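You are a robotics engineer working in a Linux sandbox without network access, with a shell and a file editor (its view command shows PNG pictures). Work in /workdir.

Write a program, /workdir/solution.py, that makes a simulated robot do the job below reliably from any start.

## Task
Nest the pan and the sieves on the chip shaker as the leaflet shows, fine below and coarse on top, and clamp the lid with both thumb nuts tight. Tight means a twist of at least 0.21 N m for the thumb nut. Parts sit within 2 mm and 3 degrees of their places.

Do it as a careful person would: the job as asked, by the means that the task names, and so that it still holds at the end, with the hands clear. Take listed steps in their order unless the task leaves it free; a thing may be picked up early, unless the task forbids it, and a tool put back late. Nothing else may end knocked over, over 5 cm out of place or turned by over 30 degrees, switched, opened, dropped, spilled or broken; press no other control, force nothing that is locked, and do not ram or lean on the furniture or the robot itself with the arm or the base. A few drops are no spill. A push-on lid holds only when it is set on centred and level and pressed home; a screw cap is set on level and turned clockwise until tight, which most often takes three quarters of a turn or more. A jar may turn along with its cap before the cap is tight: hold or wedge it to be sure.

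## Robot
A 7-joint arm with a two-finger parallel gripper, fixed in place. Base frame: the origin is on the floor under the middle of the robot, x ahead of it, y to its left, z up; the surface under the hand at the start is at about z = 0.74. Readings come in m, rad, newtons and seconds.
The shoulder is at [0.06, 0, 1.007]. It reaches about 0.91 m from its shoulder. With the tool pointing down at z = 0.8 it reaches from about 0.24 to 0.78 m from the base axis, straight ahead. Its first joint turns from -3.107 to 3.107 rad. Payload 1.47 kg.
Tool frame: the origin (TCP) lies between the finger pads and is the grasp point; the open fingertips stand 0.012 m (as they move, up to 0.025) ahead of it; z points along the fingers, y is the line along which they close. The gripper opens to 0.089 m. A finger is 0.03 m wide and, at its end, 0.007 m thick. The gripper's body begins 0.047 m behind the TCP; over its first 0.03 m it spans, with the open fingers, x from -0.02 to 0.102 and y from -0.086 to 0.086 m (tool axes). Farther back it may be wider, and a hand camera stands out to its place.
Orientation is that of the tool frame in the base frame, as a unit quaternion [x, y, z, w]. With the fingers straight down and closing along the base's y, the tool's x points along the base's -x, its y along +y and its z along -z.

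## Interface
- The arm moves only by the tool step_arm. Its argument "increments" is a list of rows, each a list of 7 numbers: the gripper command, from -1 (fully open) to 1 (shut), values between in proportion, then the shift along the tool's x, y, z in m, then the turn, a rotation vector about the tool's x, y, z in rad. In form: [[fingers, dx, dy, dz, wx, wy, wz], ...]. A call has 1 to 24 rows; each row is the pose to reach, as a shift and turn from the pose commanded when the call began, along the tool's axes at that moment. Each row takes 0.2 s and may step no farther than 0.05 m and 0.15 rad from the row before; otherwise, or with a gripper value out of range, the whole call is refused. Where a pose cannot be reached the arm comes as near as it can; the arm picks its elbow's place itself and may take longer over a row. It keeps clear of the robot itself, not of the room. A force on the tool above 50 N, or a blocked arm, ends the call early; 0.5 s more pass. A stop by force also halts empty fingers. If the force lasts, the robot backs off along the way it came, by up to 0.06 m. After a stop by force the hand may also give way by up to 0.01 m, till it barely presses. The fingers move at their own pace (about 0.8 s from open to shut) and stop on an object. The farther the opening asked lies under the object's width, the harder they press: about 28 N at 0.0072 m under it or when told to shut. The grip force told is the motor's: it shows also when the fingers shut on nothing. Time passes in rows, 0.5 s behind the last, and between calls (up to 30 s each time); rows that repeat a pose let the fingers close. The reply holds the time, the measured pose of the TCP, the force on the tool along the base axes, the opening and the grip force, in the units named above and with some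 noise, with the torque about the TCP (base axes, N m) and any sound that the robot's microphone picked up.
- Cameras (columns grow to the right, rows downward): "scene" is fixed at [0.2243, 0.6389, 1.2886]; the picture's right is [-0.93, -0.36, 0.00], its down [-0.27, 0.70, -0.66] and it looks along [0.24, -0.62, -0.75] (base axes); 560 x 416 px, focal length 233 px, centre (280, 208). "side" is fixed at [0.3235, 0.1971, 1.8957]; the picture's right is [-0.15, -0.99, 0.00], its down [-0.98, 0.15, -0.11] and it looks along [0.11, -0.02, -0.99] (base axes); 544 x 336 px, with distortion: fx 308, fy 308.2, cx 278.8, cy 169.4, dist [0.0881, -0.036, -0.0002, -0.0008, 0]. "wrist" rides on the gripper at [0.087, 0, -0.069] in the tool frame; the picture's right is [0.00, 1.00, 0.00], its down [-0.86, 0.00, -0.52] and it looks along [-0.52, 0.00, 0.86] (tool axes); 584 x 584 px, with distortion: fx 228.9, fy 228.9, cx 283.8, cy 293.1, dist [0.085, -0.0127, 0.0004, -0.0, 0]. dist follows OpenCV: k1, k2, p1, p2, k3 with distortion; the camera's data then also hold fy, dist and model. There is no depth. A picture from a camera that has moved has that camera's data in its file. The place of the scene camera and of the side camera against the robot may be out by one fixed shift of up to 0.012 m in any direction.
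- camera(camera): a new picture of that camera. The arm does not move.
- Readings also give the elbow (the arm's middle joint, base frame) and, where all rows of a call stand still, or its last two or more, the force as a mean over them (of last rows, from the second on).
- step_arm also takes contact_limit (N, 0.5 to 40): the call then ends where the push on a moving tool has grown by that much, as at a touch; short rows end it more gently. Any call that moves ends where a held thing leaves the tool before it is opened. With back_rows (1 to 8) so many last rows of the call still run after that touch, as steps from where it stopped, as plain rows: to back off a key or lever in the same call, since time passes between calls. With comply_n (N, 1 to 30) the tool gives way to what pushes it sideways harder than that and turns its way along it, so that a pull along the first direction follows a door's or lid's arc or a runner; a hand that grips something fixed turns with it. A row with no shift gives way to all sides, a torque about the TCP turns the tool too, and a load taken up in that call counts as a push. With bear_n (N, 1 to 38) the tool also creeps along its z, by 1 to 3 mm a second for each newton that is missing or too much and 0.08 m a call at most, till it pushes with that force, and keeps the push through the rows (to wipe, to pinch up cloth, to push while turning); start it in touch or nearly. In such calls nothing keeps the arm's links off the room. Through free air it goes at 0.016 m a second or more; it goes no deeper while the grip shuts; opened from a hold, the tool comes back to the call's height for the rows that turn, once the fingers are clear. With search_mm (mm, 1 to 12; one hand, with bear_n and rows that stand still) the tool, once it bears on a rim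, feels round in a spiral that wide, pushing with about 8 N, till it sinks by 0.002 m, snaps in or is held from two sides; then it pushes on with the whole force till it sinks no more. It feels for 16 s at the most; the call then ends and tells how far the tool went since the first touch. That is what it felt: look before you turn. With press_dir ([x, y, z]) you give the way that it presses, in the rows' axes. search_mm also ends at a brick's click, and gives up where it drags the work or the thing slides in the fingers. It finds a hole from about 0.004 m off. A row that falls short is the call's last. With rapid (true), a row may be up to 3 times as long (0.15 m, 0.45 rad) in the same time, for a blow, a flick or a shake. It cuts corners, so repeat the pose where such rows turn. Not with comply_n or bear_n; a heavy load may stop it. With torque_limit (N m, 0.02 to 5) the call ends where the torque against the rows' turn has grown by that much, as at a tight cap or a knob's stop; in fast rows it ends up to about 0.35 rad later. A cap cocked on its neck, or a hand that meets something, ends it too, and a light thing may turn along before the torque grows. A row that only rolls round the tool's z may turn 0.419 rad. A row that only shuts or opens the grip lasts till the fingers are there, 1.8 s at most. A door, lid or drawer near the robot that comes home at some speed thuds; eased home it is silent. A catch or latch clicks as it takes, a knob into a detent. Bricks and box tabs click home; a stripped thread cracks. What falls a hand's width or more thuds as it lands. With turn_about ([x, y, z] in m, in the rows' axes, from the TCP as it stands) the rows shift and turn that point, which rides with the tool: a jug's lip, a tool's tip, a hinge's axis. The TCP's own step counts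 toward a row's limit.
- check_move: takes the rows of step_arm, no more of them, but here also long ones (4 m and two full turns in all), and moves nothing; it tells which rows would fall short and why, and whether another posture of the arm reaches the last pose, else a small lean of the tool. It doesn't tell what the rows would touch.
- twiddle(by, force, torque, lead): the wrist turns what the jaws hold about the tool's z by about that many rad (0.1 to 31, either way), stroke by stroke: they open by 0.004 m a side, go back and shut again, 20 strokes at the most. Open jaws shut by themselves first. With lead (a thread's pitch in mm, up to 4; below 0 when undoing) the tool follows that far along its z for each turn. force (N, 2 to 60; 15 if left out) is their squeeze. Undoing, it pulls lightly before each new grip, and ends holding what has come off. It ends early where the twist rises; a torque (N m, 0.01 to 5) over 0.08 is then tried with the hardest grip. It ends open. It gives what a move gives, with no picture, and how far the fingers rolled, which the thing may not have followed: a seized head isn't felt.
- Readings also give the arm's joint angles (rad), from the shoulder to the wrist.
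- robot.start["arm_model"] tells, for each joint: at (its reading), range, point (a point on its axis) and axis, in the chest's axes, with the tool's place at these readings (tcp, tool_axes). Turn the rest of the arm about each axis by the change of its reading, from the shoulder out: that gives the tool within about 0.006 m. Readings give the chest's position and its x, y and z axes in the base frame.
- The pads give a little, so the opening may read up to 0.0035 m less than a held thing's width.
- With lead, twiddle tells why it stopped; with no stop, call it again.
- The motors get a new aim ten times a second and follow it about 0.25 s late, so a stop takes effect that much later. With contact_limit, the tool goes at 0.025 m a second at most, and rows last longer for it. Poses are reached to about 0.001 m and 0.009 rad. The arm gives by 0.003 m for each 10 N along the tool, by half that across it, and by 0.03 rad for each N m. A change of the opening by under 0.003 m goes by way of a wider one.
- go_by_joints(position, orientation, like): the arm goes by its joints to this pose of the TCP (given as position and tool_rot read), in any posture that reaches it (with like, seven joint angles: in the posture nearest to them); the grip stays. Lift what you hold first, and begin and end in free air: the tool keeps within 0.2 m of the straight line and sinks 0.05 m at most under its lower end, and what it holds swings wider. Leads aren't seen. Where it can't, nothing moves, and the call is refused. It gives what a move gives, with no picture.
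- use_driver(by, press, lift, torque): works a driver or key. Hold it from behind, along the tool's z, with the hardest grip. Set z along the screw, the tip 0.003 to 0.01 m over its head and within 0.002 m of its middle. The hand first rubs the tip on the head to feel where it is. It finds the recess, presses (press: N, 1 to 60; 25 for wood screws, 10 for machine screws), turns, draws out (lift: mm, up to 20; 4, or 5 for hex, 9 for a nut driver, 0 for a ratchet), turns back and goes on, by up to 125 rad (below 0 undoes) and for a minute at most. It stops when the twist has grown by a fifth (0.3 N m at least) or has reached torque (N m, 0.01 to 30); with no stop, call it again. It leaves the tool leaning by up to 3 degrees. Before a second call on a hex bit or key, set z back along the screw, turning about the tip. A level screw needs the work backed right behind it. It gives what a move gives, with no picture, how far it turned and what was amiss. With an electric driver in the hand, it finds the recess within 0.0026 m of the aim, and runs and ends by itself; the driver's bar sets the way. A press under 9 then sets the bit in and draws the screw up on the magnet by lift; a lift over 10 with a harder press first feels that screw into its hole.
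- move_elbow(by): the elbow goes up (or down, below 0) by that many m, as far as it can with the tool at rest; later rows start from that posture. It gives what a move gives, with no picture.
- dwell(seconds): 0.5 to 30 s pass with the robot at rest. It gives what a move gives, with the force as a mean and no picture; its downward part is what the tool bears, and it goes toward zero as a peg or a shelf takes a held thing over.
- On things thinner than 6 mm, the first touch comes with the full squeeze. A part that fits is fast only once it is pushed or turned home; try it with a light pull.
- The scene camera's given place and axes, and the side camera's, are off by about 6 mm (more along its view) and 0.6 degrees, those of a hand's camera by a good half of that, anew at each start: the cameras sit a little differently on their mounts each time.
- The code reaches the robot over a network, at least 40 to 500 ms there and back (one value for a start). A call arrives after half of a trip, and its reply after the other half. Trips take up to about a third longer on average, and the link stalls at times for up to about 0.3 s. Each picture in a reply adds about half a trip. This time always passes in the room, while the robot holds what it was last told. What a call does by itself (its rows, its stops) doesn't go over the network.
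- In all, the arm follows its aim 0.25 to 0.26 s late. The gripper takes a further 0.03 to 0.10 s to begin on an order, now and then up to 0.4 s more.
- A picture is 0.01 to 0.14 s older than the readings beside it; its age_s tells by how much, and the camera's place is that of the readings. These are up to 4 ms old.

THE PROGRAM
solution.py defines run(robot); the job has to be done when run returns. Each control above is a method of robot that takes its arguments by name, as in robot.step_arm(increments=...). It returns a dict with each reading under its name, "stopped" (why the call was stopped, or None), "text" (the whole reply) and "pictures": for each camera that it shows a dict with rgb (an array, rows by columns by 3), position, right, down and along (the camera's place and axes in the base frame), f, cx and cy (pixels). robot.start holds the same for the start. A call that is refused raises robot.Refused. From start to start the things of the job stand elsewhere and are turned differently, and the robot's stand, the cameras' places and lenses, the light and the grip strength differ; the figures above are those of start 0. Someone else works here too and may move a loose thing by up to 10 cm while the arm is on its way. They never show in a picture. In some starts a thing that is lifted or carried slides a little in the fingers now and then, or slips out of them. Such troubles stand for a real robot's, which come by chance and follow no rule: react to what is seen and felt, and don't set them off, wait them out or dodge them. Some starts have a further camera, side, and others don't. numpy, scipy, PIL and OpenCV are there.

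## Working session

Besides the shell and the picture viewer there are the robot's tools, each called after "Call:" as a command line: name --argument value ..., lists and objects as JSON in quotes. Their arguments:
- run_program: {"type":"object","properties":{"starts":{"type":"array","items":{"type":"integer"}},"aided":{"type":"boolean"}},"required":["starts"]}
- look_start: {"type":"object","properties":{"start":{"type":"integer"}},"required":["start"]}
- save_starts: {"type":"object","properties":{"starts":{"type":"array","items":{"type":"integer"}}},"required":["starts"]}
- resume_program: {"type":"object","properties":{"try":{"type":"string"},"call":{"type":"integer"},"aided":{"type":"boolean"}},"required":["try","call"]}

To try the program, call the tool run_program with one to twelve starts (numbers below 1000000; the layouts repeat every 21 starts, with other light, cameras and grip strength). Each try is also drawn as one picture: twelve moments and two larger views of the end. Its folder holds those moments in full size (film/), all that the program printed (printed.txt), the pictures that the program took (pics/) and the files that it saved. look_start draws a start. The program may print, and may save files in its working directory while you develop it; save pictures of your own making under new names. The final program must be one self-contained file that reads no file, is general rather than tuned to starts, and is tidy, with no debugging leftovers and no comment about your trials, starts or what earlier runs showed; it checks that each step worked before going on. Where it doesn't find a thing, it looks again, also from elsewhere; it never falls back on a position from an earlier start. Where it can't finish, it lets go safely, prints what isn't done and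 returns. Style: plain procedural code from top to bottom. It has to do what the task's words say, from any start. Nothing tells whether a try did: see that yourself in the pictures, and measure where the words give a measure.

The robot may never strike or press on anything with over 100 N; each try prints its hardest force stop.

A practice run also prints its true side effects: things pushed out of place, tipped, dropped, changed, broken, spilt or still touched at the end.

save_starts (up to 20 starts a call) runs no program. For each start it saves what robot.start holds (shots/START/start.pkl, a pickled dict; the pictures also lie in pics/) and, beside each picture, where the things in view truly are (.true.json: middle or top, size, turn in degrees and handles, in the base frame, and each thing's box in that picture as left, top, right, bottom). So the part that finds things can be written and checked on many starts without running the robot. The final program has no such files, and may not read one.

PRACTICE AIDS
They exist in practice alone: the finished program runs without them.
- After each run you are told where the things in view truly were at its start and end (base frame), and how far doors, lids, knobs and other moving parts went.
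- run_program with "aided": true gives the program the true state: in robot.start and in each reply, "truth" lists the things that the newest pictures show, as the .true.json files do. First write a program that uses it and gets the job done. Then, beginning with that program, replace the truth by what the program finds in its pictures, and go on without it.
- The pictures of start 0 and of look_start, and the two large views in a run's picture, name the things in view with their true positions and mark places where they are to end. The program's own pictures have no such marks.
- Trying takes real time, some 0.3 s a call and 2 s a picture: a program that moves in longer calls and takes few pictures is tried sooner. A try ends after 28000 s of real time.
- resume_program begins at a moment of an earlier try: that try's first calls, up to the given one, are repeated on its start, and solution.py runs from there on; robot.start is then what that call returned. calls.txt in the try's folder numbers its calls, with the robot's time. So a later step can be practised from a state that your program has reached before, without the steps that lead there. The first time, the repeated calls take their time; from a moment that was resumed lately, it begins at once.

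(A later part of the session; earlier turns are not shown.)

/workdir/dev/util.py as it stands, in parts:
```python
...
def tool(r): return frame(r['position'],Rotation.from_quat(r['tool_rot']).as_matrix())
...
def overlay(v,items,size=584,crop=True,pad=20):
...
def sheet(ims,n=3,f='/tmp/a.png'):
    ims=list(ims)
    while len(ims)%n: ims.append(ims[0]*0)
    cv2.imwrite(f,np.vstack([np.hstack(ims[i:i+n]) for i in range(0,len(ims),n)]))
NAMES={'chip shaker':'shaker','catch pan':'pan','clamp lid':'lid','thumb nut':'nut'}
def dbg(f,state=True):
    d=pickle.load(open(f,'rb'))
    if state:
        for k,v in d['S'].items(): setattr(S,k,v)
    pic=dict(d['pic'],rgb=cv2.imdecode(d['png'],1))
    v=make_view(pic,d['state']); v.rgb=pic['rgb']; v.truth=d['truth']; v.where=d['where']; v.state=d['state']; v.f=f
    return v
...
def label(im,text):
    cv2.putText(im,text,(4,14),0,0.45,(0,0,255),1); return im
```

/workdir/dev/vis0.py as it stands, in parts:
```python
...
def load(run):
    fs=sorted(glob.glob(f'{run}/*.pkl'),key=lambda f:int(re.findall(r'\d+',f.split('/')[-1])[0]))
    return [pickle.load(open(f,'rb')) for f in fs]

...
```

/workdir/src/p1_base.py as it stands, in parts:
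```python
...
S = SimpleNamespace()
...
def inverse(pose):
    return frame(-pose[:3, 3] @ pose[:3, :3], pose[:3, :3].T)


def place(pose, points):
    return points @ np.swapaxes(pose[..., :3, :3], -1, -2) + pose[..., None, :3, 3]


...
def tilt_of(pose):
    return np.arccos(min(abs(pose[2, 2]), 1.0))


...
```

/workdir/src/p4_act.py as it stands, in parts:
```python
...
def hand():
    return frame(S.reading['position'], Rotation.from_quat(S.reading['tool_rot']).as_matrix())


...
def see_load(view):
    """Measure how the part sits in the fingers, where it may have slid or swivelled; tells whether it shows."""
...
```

```bash
cd /workdir; awk '/fit_part \[5/{f=1} f' runs/014_start10/trace.txt | grep -vE "best_fit|turning_grip|choose_grip" | head -75 | cut -c1-250
```

```text
 202.4 #132  > fit_part [5]
 202.4 #132   > fetch [nut, <0.7489 -0.1259 0.9426 y-12.6 t0.0>, <0.7489 -0.1259 0.9426 y-12.6 t0.0>]
 202.4 #132    > locate [nut, <0.7489 -0.1259 0.9426 y-12.6 t0.0>, <0.7489 -0.1259 0.9426 y-12.6 t0.0>]
 204.4 #133     step 2  <0.6799 -0.1088 1.0286 y77.1 t0.5 v> F [0.3, 0.0, -0.4] M [0.02, 0.02, -0.02] g 0.0476 j3 0.007  
 206.6 #134     go_b 0  <0.5150 -0.3179 1.0294 y-22.7 t28.7 v> F [0.9, 0.6, -0.5] M [-0.02, -0.01, -0.02] g 0.0476 j3 -0.089  
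 206.6 #135     look 36 
 206.6 #135     < note_parts  = [[nut, <0.4200 -0.2405 0.7396 y13.4 t0.0>], [nut, <0.5183 -0.3204 0.7396 y-8.9 t0.0>]]
 206.6 #135    < locate  = <0.5183 -0.3204 0.7396 y-8.9 t0.0>
 206.6 #135    > grasp [nut, <0.5183 -0.3204 0.7396 y-8.9 t0.0>, way(<0.5160 -0.3186 0.7711 y-38.9 t28.6 v> c0.022)]
 209.9 #136     go_b 0  <0.5165 -0.3187 1.0293 y-39.1 t28.6 v> F [-0.1, 0.5, -0.7] M [0.01, -0.02, 0.0] g 0.0476 j3 -0.038  
 212.1 #137     step 8  <0.5160 -0.3176 0.8272 y-38.6 t28.9 v> F [0.6, 0.1, 0.4] M [-0.01, -0.01, 0.02] g 0.0476 j3 -0.103  
 212.1 #138     look 37 
 213.4 #139     step 2  <0.5164 -0.3197 0.8056 y-34.3 t28.4 v> F [-0.2, 0.3, -0.5] M [-0.01, 0.01, 0.03] g 0.0476 j3 0.042  
 214.4 #140     step 2  <0.5152 -0.3187 0.8057 y-34.3 t28.5 v> F [0.7, 0.3, -0.1] M [-0.01, -0.02, -0.02] g 0.0476 j3 0.042  
 216.7 #141     step 8 {'contact_limit': 4} <0.5136 -0.3193 0.7705 y-34.3 t28.4 v> F [0.0, 1.4, -0.1] M [0.0, -0.03, 0.0] g 0.0476 j3 0.002  
 218.1 #142     step 2  <0.5137 -0.3192 0.7706 y-34.3 t28.5 v> F [0.3, 0.4, 0.8] M [-0.02, 0.0, 0.02] g 0.0293 j3 0.002  mean force: [0.31, 0.0, 0.33]
 219.8 #143     step 5  <0.5145 -0.3185 0.8256 y-34.4 t28.4 v> F [-0.7, 0.1, -0.2] M [0.03, -0.01, 0.02] g 0.0293 j3 0.072  
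 219.8 #144     look 38  thumb nut[0.519, -0.321, 0.803]y40.0t1
 219.8 #144     load [-0.0098 -0.      0.0294] axis [ 0.4203 -0.0014 -0.9074] True
 222.3 #145     step 8  <0.5147 -0.3193 1.0297 y-38.4 t28.7 v> F [0.2, -0.5, -0.2] M [0.02, 0.02, 0.0] g 0.0293 j3 0.194  
 222.3 #145   > start_nut [5]
 222.3 #145    > bring [5]
 222.3 #145     > set_aside []
 224.6 #146      go_b 0  <0.5379 0.1291 1.0298 y30.4 t24.9 v> F [-0.3, -0.2, -0.8] M [-0.01, 0.03, 0.03] g 0.0293 j3 0.01  
 224.6 #147      look 39  thumb nut[0.541, 0.131, 1.007]y105.0t4
 224.6 #147      load [-0.0101  0.0001  0.0289] axis [ 0.4793 -0.0004 -0.8777] True
 227.6 #148      step 10  <0.5365 0.1278 0.7901 y30.0 t28.3 v> F [-0.9, 0.2, -0.2] M [-0.02, 0.02, 0.02] g 0.0293 j3 0.319  
 230.7 #149      step 14 {'contact_limit': 3} <0.5366 0.1283 0.7707 y30.0 t28.3 v> F [-0.8, -0.8, 1.2] M [-0.01, 0.01, 0.0] g 0.0293 j3 0.374 stopped in row 12: the force on the tool changed by as much as was ask 
 232.1 #150      step 2  <0.5366 0.1283 0.7707 y30.0 t28.3 v> F [-0.3, 0.2, 0.2] M [0.02, 0.0, -0.01] g 0.0485 j3 0.374  mean force: [-0.09, 0.13, -0.09]
 233.8 #151      step 5  <0.5353 0.1287 0.8200 y30.0 t28.6 v> F [0.1, 0.6, -0.4] M [0.01, -0.04, -0.01] g 0.0485 j3 0.218  
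 233.8 #151    ! bring Lost()
 233.8 #151   ! start_nut Lost()
 233.8 #151  ! fit_part Lost()
 233.8 #151  > get_clear [nut]
 236.0 #152   step 8  <0.5368 0.1270 1.0293 y30.0 t28.6 v> F [-0.4, -0.6, -0.8] M [-0.01, 0.01, -0.02] g 0.0485 j3 0.061  
 236.0 #152  > fit_part [5]
 236.0 #152   > fetch [nut, <0.7489 -0.1259 0.9426 y-12.6 t0.0>, <0.7489 -0.1259 0.9426 y-12.6 t0.0>]
 236.0 #152    > locate [nut, <0.7489 -0.1259 0.9426 y-12.6 t0.0>, <0.7489 -0.1259 0.9426 y-12.6 t0.0>]
 236.0 #153     look 40  thumb nut[0.54, 0.131, 0.748]y105.0t0
 236.0 #153     < note_parts  = [[nut, <0.5405 0.1304 0.7396 y0.3 t0.0>]]
 236.0 #153    < locate  = <0.5405 0.1304 0.7396 y0.3 t0.0>
 236.0 #153    > grasp [nut, <0.5405 0.1304 0.7396 y0.3 t0.0>, way(<0.5379 0.1289 0.7711 y30.3 t28.6 v> c0.022)]
 240.3 #154     step 8  <0.5370 0.1308 0.8258 y30.1 t28.6 v> F [0.3, -0.4, 0.0] M [0.0, 0.02, -0.01] g 0.0485 j3 0.166  
 240.3 #155     look 41 
 241.6 #156     step 2  <0.5374 0.1294 0.8067 y29.2 t28.5 v> F [1.1, -0.3, 0.6] M [0.0, 0.0, 0.0] g 0.0485 j3 0.248  
 244.1 #157     step 9 {'contact_limit': 4} <0.5368 0.1289 0.7719 y29.2 t28.6 v> F [0.3, 0.8, -0.1] M [-0.01, 0.01, 0.01] g 0.0485 j3 0.368  
 245.5 #158     step 2  <0.5366 0.1288 0.7718 y29.2 t28.5 v> F [-0.1, 0.5, 0.3] M [-0.01, -0.04, -0.01] g 0.0288 j3 0.368  mean force: [0.03, -0.24, 0.12]
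 247.1 #159     step 5  <0.5360 0.1292 0.8274 y29.0 t28.7 v> F [0.9, 0.0, -0.4] M [-0.01, 0.01, -0.01] g 0.0288 j3 0.216  
 247.1 #160     look 42  thumb nut[0.54, 0.131, 0.804]y105.0t0
 247.1 #160     load [-0.0121  0.      0.0301] axis [ 0.4794  0.     -0.8776] True
 249.8 #161     step 8  <0.5401 0.1301 1.0296 y30.2 t28.7 v> F [0.2, 0.1, -0.1] M [0.0, -0.02, 0.0] g 0.0288 j3 0.077  
 249.8 #161   > start_nut [5]
 249.8 #161    > bring [5]
 252.3 #162     go_b 0  <0.7477 -0.1294 1.0289 y64.9 t30.3 v> F [-0.8, 0.0, -0.1] M [0.0, -0.02, -0.01] g 0.0288 j3 0.072  
 252.3 #163     look 43  thumb nut[0.751, -0.126, 1.005]y139.0t4
 252.3 #163     load [-0.0162 -0.      0.0327] axis [ 0.5457 -0.002  -0.838 ] True
 252.3 #163      > survey [[shaker]]
 256.1 #164       go_b 0  <0.3850 -0.3802 1.1201 y-49.7 t20.0 v> F [0.1, -1.2, -1.2] M [-0.02, -0.02, 0.01] g 0.0288 j3 0.002  
 256.1 #165       look 44  thumb nut[0.385, -0.381, 1.096]y26.0t9
 256.1 #165       load [-0.0109 -0.0001  0.0294] axis [ 0.4801  0.0012 -0.8772] True
 258.8 #166       go_b 0  <0.5533 -0.0823 1.1202 y-9.2 t20.2 v> F [0.0, 0.2, -0.7] M [0.02, -0.04, 0.02] g 0.0288 j3 -0.007  
 258.8 #167       look 45  thumb nut[0.554, -0.082, 1.096]y66.0t8
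 258.8 #167       load [-0.0109 -0.0001  0.0294] axis [ 0.4801  0.0012 -0.8772] True
 261.6 #168       go_b 0  <0.4900 0.2551 1.1195 y30.9 t20.0 v> F [0.5, -0.3, -1.2] M [-0.03, 0.01, -0.01] g 0.0288 j3 0.012  
 261.6 #169       look 46  thumb nut[0.491, 0.255, 1.095]y106.0t9
 261.6 #169       load [-0.0109 -0.0001  0.0294] axis [ 0.4801  0.0012 -0.8772] True
 261.6 #169       < note_parts  = [[nut, <0.4202 -0.2405 0.7396 y-6.9 t0.0>]]
 261.6 #169      < survey  = [view44, view45, view46]
 268.9 #170      go_b 0  <0.6785 -0.1107 1.0495 y-118.8 t0.4 v> F [0.7, -0.2, -0.6] M [0.0, 0.0, 0.01] g 0.0288 j3 -0.019  
 268.9 #171      look 47  thumb nut[0.682, -0.104, 1.027]y-42.0t29
 268.9 #171      load [-0.016   0.0002  0.0324] axis [ 0.55    0.0041 -0.8352] True
 272.2 #172      go_b 0  <0.6788 -0.1110 1.0495 y-10.4 t0.1 v> F [0.6, 0.1, -0.5] M [0.01, 0.0, 0.02] g 0.0288 j3 0.038  
 272.2 #173      look 48  thumb nut[0.671, -0.11, 1.026]y67.0t29
 272.2 #173      load [-0.0133  0.      0.0326] axis [ 0.4732  0.0056 -0.8809] True
 275.5 #174      go_b 0  <0.6786 -0.1106 1.0492 y98.8 t0.2 v> F [0.7, 0.0, -1.8] M [0.01, -0.01, -0.01] g 0.0288 j3 0.051  
```

```bash
cd /workdir; cat > /tmp/s.py <<'E'
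exec(open('dev/util.py').read())
ims=[]
for n in (42,43,47,48,44,38):
    v=dbg(f'runs/014_start10/v{n:03d}.pkl')
    see_load(v)
    ims.append(label(overlay(v,[('nut',v.hand@S.load)],500,pad=10),f'{n} {S.load[:3,3]}'))
sheet(ims)
E
python3 /tmp/s.py
```

```text
(no output)
```

View /tmp/a.png

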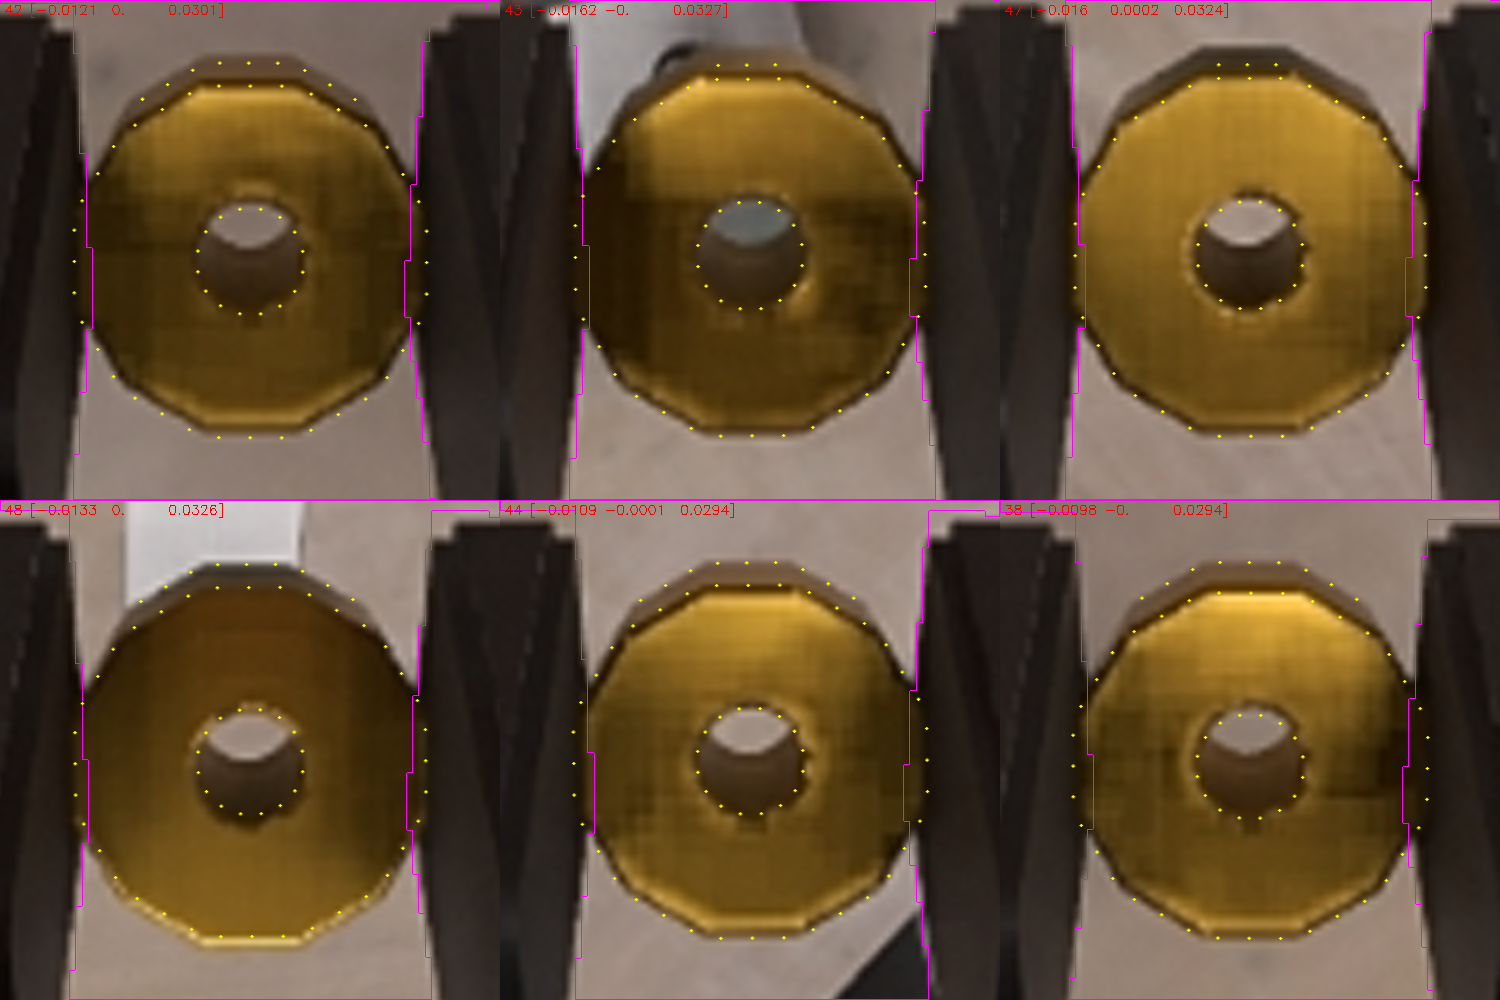

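```bash
cd /workdir; cat > t18.py <<'E'
exec(open('dev/util.py').read())
for r in sorted(sum((glob.glob(a) for a in sys.argv[1:]),[])):
    prev=None
    for f in sorted(glob.glob(r+'/v*.pkl')):
        d=pickle.load(open(f,'rb')); k=d['S']['held']
        if not k: prev=None; continue
        h=tool(d['state'])
        ts=[t for t in d['truth'] if NAMES.get(t['name'],t['name'])==k]
        if not ts: continue
        t=min(ts,key=lambda t:np.linalg.norm(t['centre']-h[:3,3]))
        loc=place(inverse(h),np.array([t['centre']]))[0]*1000
        exp=place(d['S']['load'],np.array([[0,0,{'nut':.008,'lid':.015}.get(k,.021)]]))[0]*1000
        ref=exp if prev is None else prev
        if np.linalg.norm(loc-ref)>(3 if prev is None else 2): print(f[5:],k,'first' if prev is None else '',(loc-ref).round(1),'tilt',t['tilt'],'hand',round(np.degrees(tilt_of(h))),d['where'][-4:-2])
        prev=loc
E
python3 t18.py 'runs/014_*' 'runs/012_*'; grep -B3 -A12 "held thing left" runs/014_*/trace.txt | cut -c1-260
```

```text
012_start11/v019.pkl fine sieve  [-1.3 -0.5  2.2] tilt 0 hand 0 ['bring', 'see_load']
012_start11/v026.pkl medium sieve  [-0.4 -0.5  1.9] tilt 0 hand 0 ['insert', 'see_load']
012_start6/v014.pkl pan first [-0.7 -1.7  4. ] tilt 1 hand 0 ['grasp', 'see_load']
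012_start6/v033.pkl coarse sieve  [-0.6 -0.5  4.8] tilt 0 hand 0 ['bring', 'see_load']
012_start6/v039.pkl lid  [-0.6 -0.1  4.4] tilt 1 hand 1 ['bring', 'see_load']
014_start0/v015.pkl fine sieve  [-0.6 -1.9 -2. ] tilt 0 hand 0 ['stack', 'bring']
014_start0/v016.pkl fine sieve  [-0.1  1.4  2.2] tilt 0 hand 0 ['shaker_stays', 'shaker_views']
014_start0/v038.pkl lid  [-1.7  1.5 -0.2] tilt 1 hand 1 ['stack', 'insert']
014_start0/v050.pkl nut  [ 1.4 -0.1  1.5] tilt 12 hand 12 ['shaker_stays', 'survey']
014_start10/v020.pkl medium sieve first [0.9 1.3 4.7] tilt 12 hand 12 ['fetch', 'grasp']
014_start10/v027.pkl coarse sieve  [0.1 0.2 6.7] tilt 0 hand 0 ['stack', 'bring']
014_start10/v090.pkl nut  [-1.9  0.6  0.9] tilt 5 hand 30 ['start_nut', 'bring']
014_start10/v104.pkl nut  [-2.7 -0.1  2.8] tilt 8 hand 20 ['shaker_stays', 'survey']
014_start10/v105.pkl nut  [ 0.8 -0.4  4.1] tilt 28 hand 0 ['shaker_stays', 'shaker_views']
014_start10/v106.pkl nut  [-1.   0.1  1.9] tilt 28 hand 0 ['shaker_stays', 'shaker_views']
014_start18/v035.pkl lid  [ 0.4 -0.9 -1.8] tilt 0 hand 1 ['stack', 'insert']
014_start3/v062.pkl nut  [ 0.8  2.  -1.2] tilt 6 hand 29 ['shaker_stays', 'survey']
014_start5/v008.pkl pan first [-0.3  2.2  2.6] tilt 11 hand 11 ['fetch', 'grasp']
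014_start5/v026.pkl coarse sieve first [-2.2 -1.3 -2.7] tilt 0 hand 0 ['fetch', 'grasp']
014_start5/v033.pkl lid  [-0.9  0.4  3.9] tilt 0 hand 1 ['stack', 'bring']
014_start5/v040.pkl nut  [-4.1  1.1  0.7] tilt 20 hand 20 ['shaker_stays', 'survey']
014_start5/v043.pkl nut  [-3.4 -0.8  0.6] tilt 0 hand 0 ['shaker_stays', 'shaker_views']
014_start5/v044.pkl nut  [1.8 0.6 0.7] tilt 0 hand 0 ['shaker_stays', 'shaker_views']
014_start6/v032.pkl medium sieve  [0.5 0.3 4.7] tilt 0 hand 0 ['stack', 'insert']
014_start6/v072.pkl nut  [-3.7 -0.2 -0.4] tilt 0 hand 0 ['start_nut', 'bring']
014_start6/v074.pkl nut  [-4.2 -0.3  0.5] tilt 20 hand 20 ['shaker_stays', 'survey']
014_start8/v035.pkl medium sieve first [-0.2 -1.   6.5] tilt 40 hand 40 ['fetch', 'grasp']
runs/014_start10/trace.txt- 314.2 #196     step 2  <0.4166 -0.2413 0.8064 y16.0 t28.8 v> F [-0.8, 0.1, 0.5] M [0.04, 0.05, -0.01] g 0.0488 j3 -0.086  
runs/014_start10/trace.txt- 316.6 #197     step 9 {'contact_limit': 4} <0.4162 -0.2402 0.7709 y16.0 t28.8 v> F [0.7, -0.5, 0.5] M [0.01, -0.02, -0.03] g 0.0488 j3 -0.061  
runs/014_start10/trace.txt- 318.1 #198     step 2  <0.4161 -0.2402 0.7710 y16.0 t28.8 v> F [0.2, -0.6, 0.7] M [0.02, -0.04, 0.0] g 0.0287 j3 -0.061  mean force: [0.06, -0.16, 0.16]
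runs/014_start10/trace.txt: 320.2 #199     step 5  <0.4165 -0.2404 0.8261 y16.0 t28.8 v> F [0.0, 0.1, 0.5] M [-0.01, -0.01, -0.01] g 0.0 j3 -0.099 stopped in row 5: the held thing left the tool; the commanded pose is  
runs/014_start10/trace.txt- 320.2 #199    ! grasp Lost()
runs/014_start10/trace.txt- 320.2 #199   ! fetch Lost()
runs/014_start10/trace.txt- 320.2 #199  ! fit_part Lost()
runs/014_start10/trace.txt- 320.2 #199  > get_clear [nut]
runs/014_start10/trace.txt- 321.8 #200   step 2  <0.4165 -0.2404 0.8261 y16.0 t28.8 v> F [-1.0, 0.5, 0.6] M [-0.03, -0.01, 0.01] g 0.0481 j3 -0.099  mean force: [-0.08, -0.02, 0.08]
runs/014_start10/trace.txt- 324.1 #201   step 8  <0.4162 -0.2404 1.0296 y16.0 t28.8 v> F [0.2, -0.9, 0.0] M [0.03, 0.01, 0.01] g 0.0481 j3 -0.108  
runs/014_start10/trace.txt- 324.1 #201  > fit_part [5]
runs/014_start10/trace.txt- 324.1 #201   > fetch [nut, <0.7491 -0.1257 0.9426 y-12.6 t0.0>, <0.7491 -0.1257 0.9426 y-12.6 t0.0>]
runs/014_start10/trace.txt- 324.1 #201    > locate [nut, <0.7491 -0.1257 0.9426 y-12.6 t0.0>, <0.7491 -0.1257 0.9426 y-12.6 t0.0>]
runs/014_start10/trace.txt- 324.1 #201      < turning_grip  = [<-0.0009 0.0000 0.0297 y0.0 t11.5 v>, 0.8196, -1.1804]
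runs/014_start10/trace.txt- 324.1 #201     < choose_grip [nut, <0.4198 -0.2394 0.7396 y0.0 t0.0>, <0.7491 -0.1257 0.9426 y-12.6 t0.0>] = way(<0.4173 -0.2379 0.7711 y-30.0 t28.6 v> c0.022)
runs/014_start10/trace.txt- 326.7 #202     go_b 0  <0.4175 -0.2373 1.0296 y-29.8 t28.6 v> F [-0.2, 0.0, 0.2] M [-0.03, 0.0, -0.01] g 0.0481 j3 -0.009  
--
runs/014_start10/trace.txt- 411.1 #246       look 74  thumb nut[0.384, -0.379, 1.095]y116.0t8
runs/014_start10/trace.txt- 411.1 #246       < best_fit  = [<0.3844 -0.3792 1.0871 y-49.6 t3.7>, 0.7654]
runs/014_start10/trace.txt- 411.1 #246       load [-0.0128 -0.0001  0.0308] axis [ 0.4417  0.014  -0.8971] True
runs/014_start10/trace.txt: 413.8 #247       go_b 0  <0.5529 -0.0801 1.1199 y-9.2 t20.1 v> F [0.1, -0.5, -0.2] M [0.0, 0.01, 0.0] g 0.0003 j3 0.002 the held thing left the tool; the commanded pose is now the measured o heard: thud
runs/014_start10/trace.txt- 413.8 #247      ! survey Lost()
runs/014_start10/trace.txt- 413.8 #247     ! shaker_stays Lost()
runs/014_start10/trace.txt- 413.8 #247    ! bring Lost()
runs/014_start10/trace.txt- 413.8 #247   ! start_nut Lost()
runs/014_start10/trace.txt- 413.8 #247  ! fit_part Lost()
runs/014_start10/trace.txt- 413.8 #247  > get_clear [nut]
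runs/014_start10/trace.txt- 415.2 #248   step 2  <0.5529 -0.0802 1.1199 y-9.2 t20.1 v> F [0.0, -0.1, -0.9] M [0.0, 0.03, 0.0] g 0.0475 j3 0.002  mean force: [0.03, 0.11, 0.14]
runs/014_start10/trace.txt- 415.2 #248  > fit_part [5]
runs/014_start10/trace.txt- 415.2 #248   > fetch [nut, <0.7489 -0.1257 0.9426 y-12.3 t0.0>, <0.7489 -0.1257 0.9426 y-12.3 t0.0>]
runs/014_start10/trace.txt- 415.2 #248    > locate [nut, <0.7489 -0.1257 0.9426 y-12.3 t0.0>, <0.7489 -0.1257 0.9426 y-12.3 t0.0>]
runs/014_start10/trace.txt- 415.2 #248      < turning_grip  = [<-0.0009 0.0000 0.0297 y0.0 t11.5 v>, 0.8197, -1.1803]
runs/014_start10/trace.txt- 415.2 #248     ! choose_grip Failed('the nut cannot be reached with a grip that is clear of the other things')
```

```bash
cd /workdir; ls; cat build.sh; wc -l src/*.py dev/*.py; cat src/p1_base.py
```

```text
__pycache__
build.sh
dev
pics
runs
shots
solution.py
src
start0
t1.py
t10.py
t11.py
t12.py
t13.py
t14.py
t15.py
t16.py
t17.py
t18.py
t2.py
t3.py
t4.py
t5.py
t6.py
t7.py
t8.py
t9.py
#!/bin/bash
cd /workdir
cat src/p*.py > solution.py
if [ "$1" != final ]; then echo -e "\n\n_best_fit_plain = best_fit" >> solution.py; cat dev/debug.py >> solution.py; [ -n "$2" ] && cat "$2" >> solution.py; fi
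python3 -m py_compile solution.py && echo built
  187 src/p1_base.py
  272 src/p2_vision.py
  225 src/p3_plan.py
  437 src/p4_act.py
   79 src/p5_setup.py
   80 dev/debug.py
   23 dev/ex1.py
   32 dev/ex2.py
   31 dev/ex3.py
   29 dev/ex4.py
   11 dev/ex5.py
   24 dev/ex6.py
   19 dev/ex7.py
   96 dev/lib.py
   51 dev/util.py
  128 dev/vis0.py
 1724 total
"""Nest the pan and the sieves on the chip shaker, put the lid on and tighten both thumb nuts.

Lengths are in m, angles in rad. A pose is a 4 x 4 matrix in the base frame; the frame of a
thing has its origin in the middle of its underside and z along its axis.
"""
import itertools
import re
from types import SimpleNamespace

import cv2
import numpy as np
from scipy.spatial.transform import Rotation

# The parts, bottom to top, and their dimensions.
BOWLS = ('pan', 'fine sieve', 'medium sieve', 'coarse sieve')
PARTS = (*BOWLS, 'lid', 'nut', 'nut')
BOWL_R, BOWL_WALL, BOWL_H, SKIRT = 0.051, 0.003, 0.042, 0.008
BASE_L, BASE_W, BASE_H = 0.100, 0.070, 0.046
RING_IN, RING_OUT, RING_H = 0.048, 0.054, 0.054
ROD_X, ROD_R, ROD_H = 0.072, 0.0037, 0.207
LID_R, LID_H, BAR_L, BAR_W, BAR_H, HOLE_R = 0.053, 0.003, 0.088, 0.014, 0.006, 0.0053
KNOB_R, KNOB_H = 0.012, 0.030
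NUT_R, NUT_H, BOSS_H, NUT_HOLE, LEAD_IN, PITCH = 0.015, 0.016, 0.006, 0.0044, 0.004, 0.00125
STACK_H = BASE_H + 4 * (BOWL_H - SKIRT) + SKIRT
TABLE_Z = 0.74

FULL_GAP = 0.089
X, Y, Z = np.eye(3)

S = SimpleNamespace()


class Failed(Exception):
    """A step cannot be finished."""


class Lost(Exception):
    """The part is not, or no longer, in the fingers."""


# ---------------------------------------------------------------- geometry

def frame(position=(0, 0, 0), axes=np.eye(3)):
    pose = np.eye(4)
    pose[:3, :3], pose[:3, 3] = axes, position
    return pose


def turn(rotvec):
    return frame(axes=cv2.Rodrigues(np.asarray(rotvec, float))[0])


def upright(position, yaw=0.0):
    return frame(position) @ turn(yaw * Z)


def raised(pose, height):
    return frame(height * Z) @ pose


def inverse(pose):
    return frame(-pose[:3, 3] @ pose[:3, :3], pose[:3, :3].T)


def place(pose, points):
    return points @ np.swapaxes(pose[..., :3, :3], -1, -2) + pose[..., None, :3, 3]


def rotvec_of(pose):
    return Rotation.from_matrix(pose[..., :3, :3]).as_rotvec()


def yaw_of(pose):
    return np.arctan2(pose[1, 0] - pose[0, 1], pose[0, 0] + pose[1, 1])


def tilt_of(pose):
    return np.arccos(min(abs(pose[2, 2]), 1.0))


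def apart(a, b):
    """Horizontal distance between two poses."""
    return np.linalg.norm(a[:2, 3] - b[:2, 3])


def wrap(angle, period=2 * np.pi):
    return (angle + period / 2) % period - period / 2


def nudged(pose, by):
    """The pose shifted by by[:3] and turned by by[3:], both in its own axes."""
    return pose @ frame(by[:3]) @ turn(by[3:])


def tip_reach(gap):
    """How far the fingertips stand ahead of the TCP."""
    return 0.025 - 0.013 * (max(gap, 0) / FULL_GAP) ** 1.7


def hand_boxes(gap):
    """The hand as boxes (low corner, high corner) in the tool frame; fingers come first."""
    half, tip = gap / 2, tip_reach(gap)
    boxes = []
    for width, inner, outer, back, front in ((0.016, half, half + 0.008, 0.024, 0.0),
                                             (0.016, half, half + 0.020, 0.062, 0.018),
                                             (0.020, half / 2, half + 0.044, 0.100, 0.055)):
        boxes.append([(-width, inner, tip - back), (width, outer, tip - front)])
        boxes.append([(-width, -outer, tip - back), (width, -inner, tip - front)])
    boxes += [[(-0.027, -0.055, -0.090), (0.027, 0.055, -0.047)],
              [(-0.058, -0.055, -0.290), (0.040, 0.055, -0.085)],
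              [(0.030, -0.008, -0.135), (0.085, 0.008, -0.075)],
              [(0.068, -0.014, -0.095), (0.104, 0.014, -0.055)]]
    return np.array(boxes)


def corners(box):
    return np.array(list(itertools.product(*box.T)))


# ---------------------------------------------------------------- the things' edges

def circle(radius, z, count, x=0.0):
    """Edges are arrays of rows: a point, then the edge's direction there."""
    angle = (np.arange(count) + 0.5) * 2 * np.pi / count
    cos, sin, zero = np.cos(angle), np.sin(angle), np.zeros(count)
    return np.column_stack([x + radius * cos, radius * sin, zero + z, -sin, cos, zero])


def line(start, end, count):
    start, span = np.asarray(start, float), np.subtract(end, start)
    points = start + span * ((np.arange(count) + 0.5) / count)[:, None]
    return np.hstack([points, np.tile(span / np.linalg.norm(span), (count, 1))])


def polygon(vertices, spacing):
    ends = zip(vertices, np.roll(vertices, -1, axis=0))
    return np.vstack([line(a, b, max(2, int(np.linalg.norm(b - a) / spacing))) for a, b in ends])


def rectangle(x, y, z, spacing):
    return polygon(np.array([(x, -y, z), (x, y, z), (-x, y, z), (-x, -y, z)]), spacing)


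def facing(edges, eye):
    """The part of an anticlockwise level outline whose wall is seen from the eye."""
    sight = eye - edges[:, :3]
    outward = np.cross(edges[:, 3:], Z)
    return edges[(sight * outward).sum(1) > 0.1 * np.linalg.norm(sight, axis=1)]


def flanks(radius, low, high, count, eye, x=0.0):
    """The two outline edges of an upright cylinder."""
    across = np.cross(eye - x * X, Z)
    across *= radius / (np.linalg.norm(across) + 1e-9)
    feet = (x * X + across, x * X - across)
    return np.vstack([line(foot + low * Z, foot + high * Z, count) for foot in feet])


def unhidden(edges, eye, radius, low, high):
    """The edges that are not behind an upright cylinder on the axis."""
    points = edges[:, :3]
    seen = np.ones(len(points), bool)
    for z in np.linspace(low, high, 12):
        share = (z - points[:, 2]) / (eye[2] - points[:, 2])
        crossing = points[:, :2] + share[:, None] * (eye[:2] - points[:, :2])
        seen &= (share < 0) | (np.linalg.norm(crossing, axis=1) > radius)
    return edges[seen]


def outline(kind, eye):
    """The edges of a thing that show from the eye, all in the thing's own frame."""
    if kind in BOWLS:
        return np.vstack([circle(BOWL_R, BOWL_H, 72), circle(BOWL_R - BOWL_WALL, BOWL_H, 72),
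                          facing(circle(BOWL_R, SKIRT, 48), eye)])
    if kind == 'nut':
        top, bottom = (polygon(circle(NUT_R, z, 12)[:, :3], 0.002) for z in (NUT_H, BOSS_H))
        return np.vstack([top, facing(bottom, eye), circle(NUT_HOLE, NUT_H, 16)])
    if kind == 'lid':
        disc = circle(LID_R, LID_H, 60)
        flat = np.vstack([disc[np.abs(disc[:, 1]) > BAR_W + 0.003], rectangle(BAR_L, BAR_W, BAR_H, 0.006),
                          circle(HOLE_R, BAR_H, 16, ROD_X), circle(HOLE_R, BAR_H, 16, -ROD_X)])
        return np.vstack([unhidden(flat, eye, KNOB_R + 0.001, BAR_H, KNOB_H), circle(KNOB_R, KNOB_H - 0.001, 16),
                          flanks(KNOB_R, BAR_H, KNOB_H - 0.002, 4, eye)])
    edges = [rectangle(BASE_L, BASE_W, BASE_H, 0.012), circle(RING_IN, RING_H, 60), circle(RING_OUT, RING_H, 60)]
    for x in (ROD_X, -ROD_X):
        edges += [flanks(ROD_R, RING_H, ROD_H - 0.003, 20, eye, x), circle(ROD_R, ROD_H, 8, x)]
    return unhidden(np.vstack(edges), eye, BOWL_R + 0.001, RING_H + 0.001, S.stack) if S.stack else np.vstack(edges)
```

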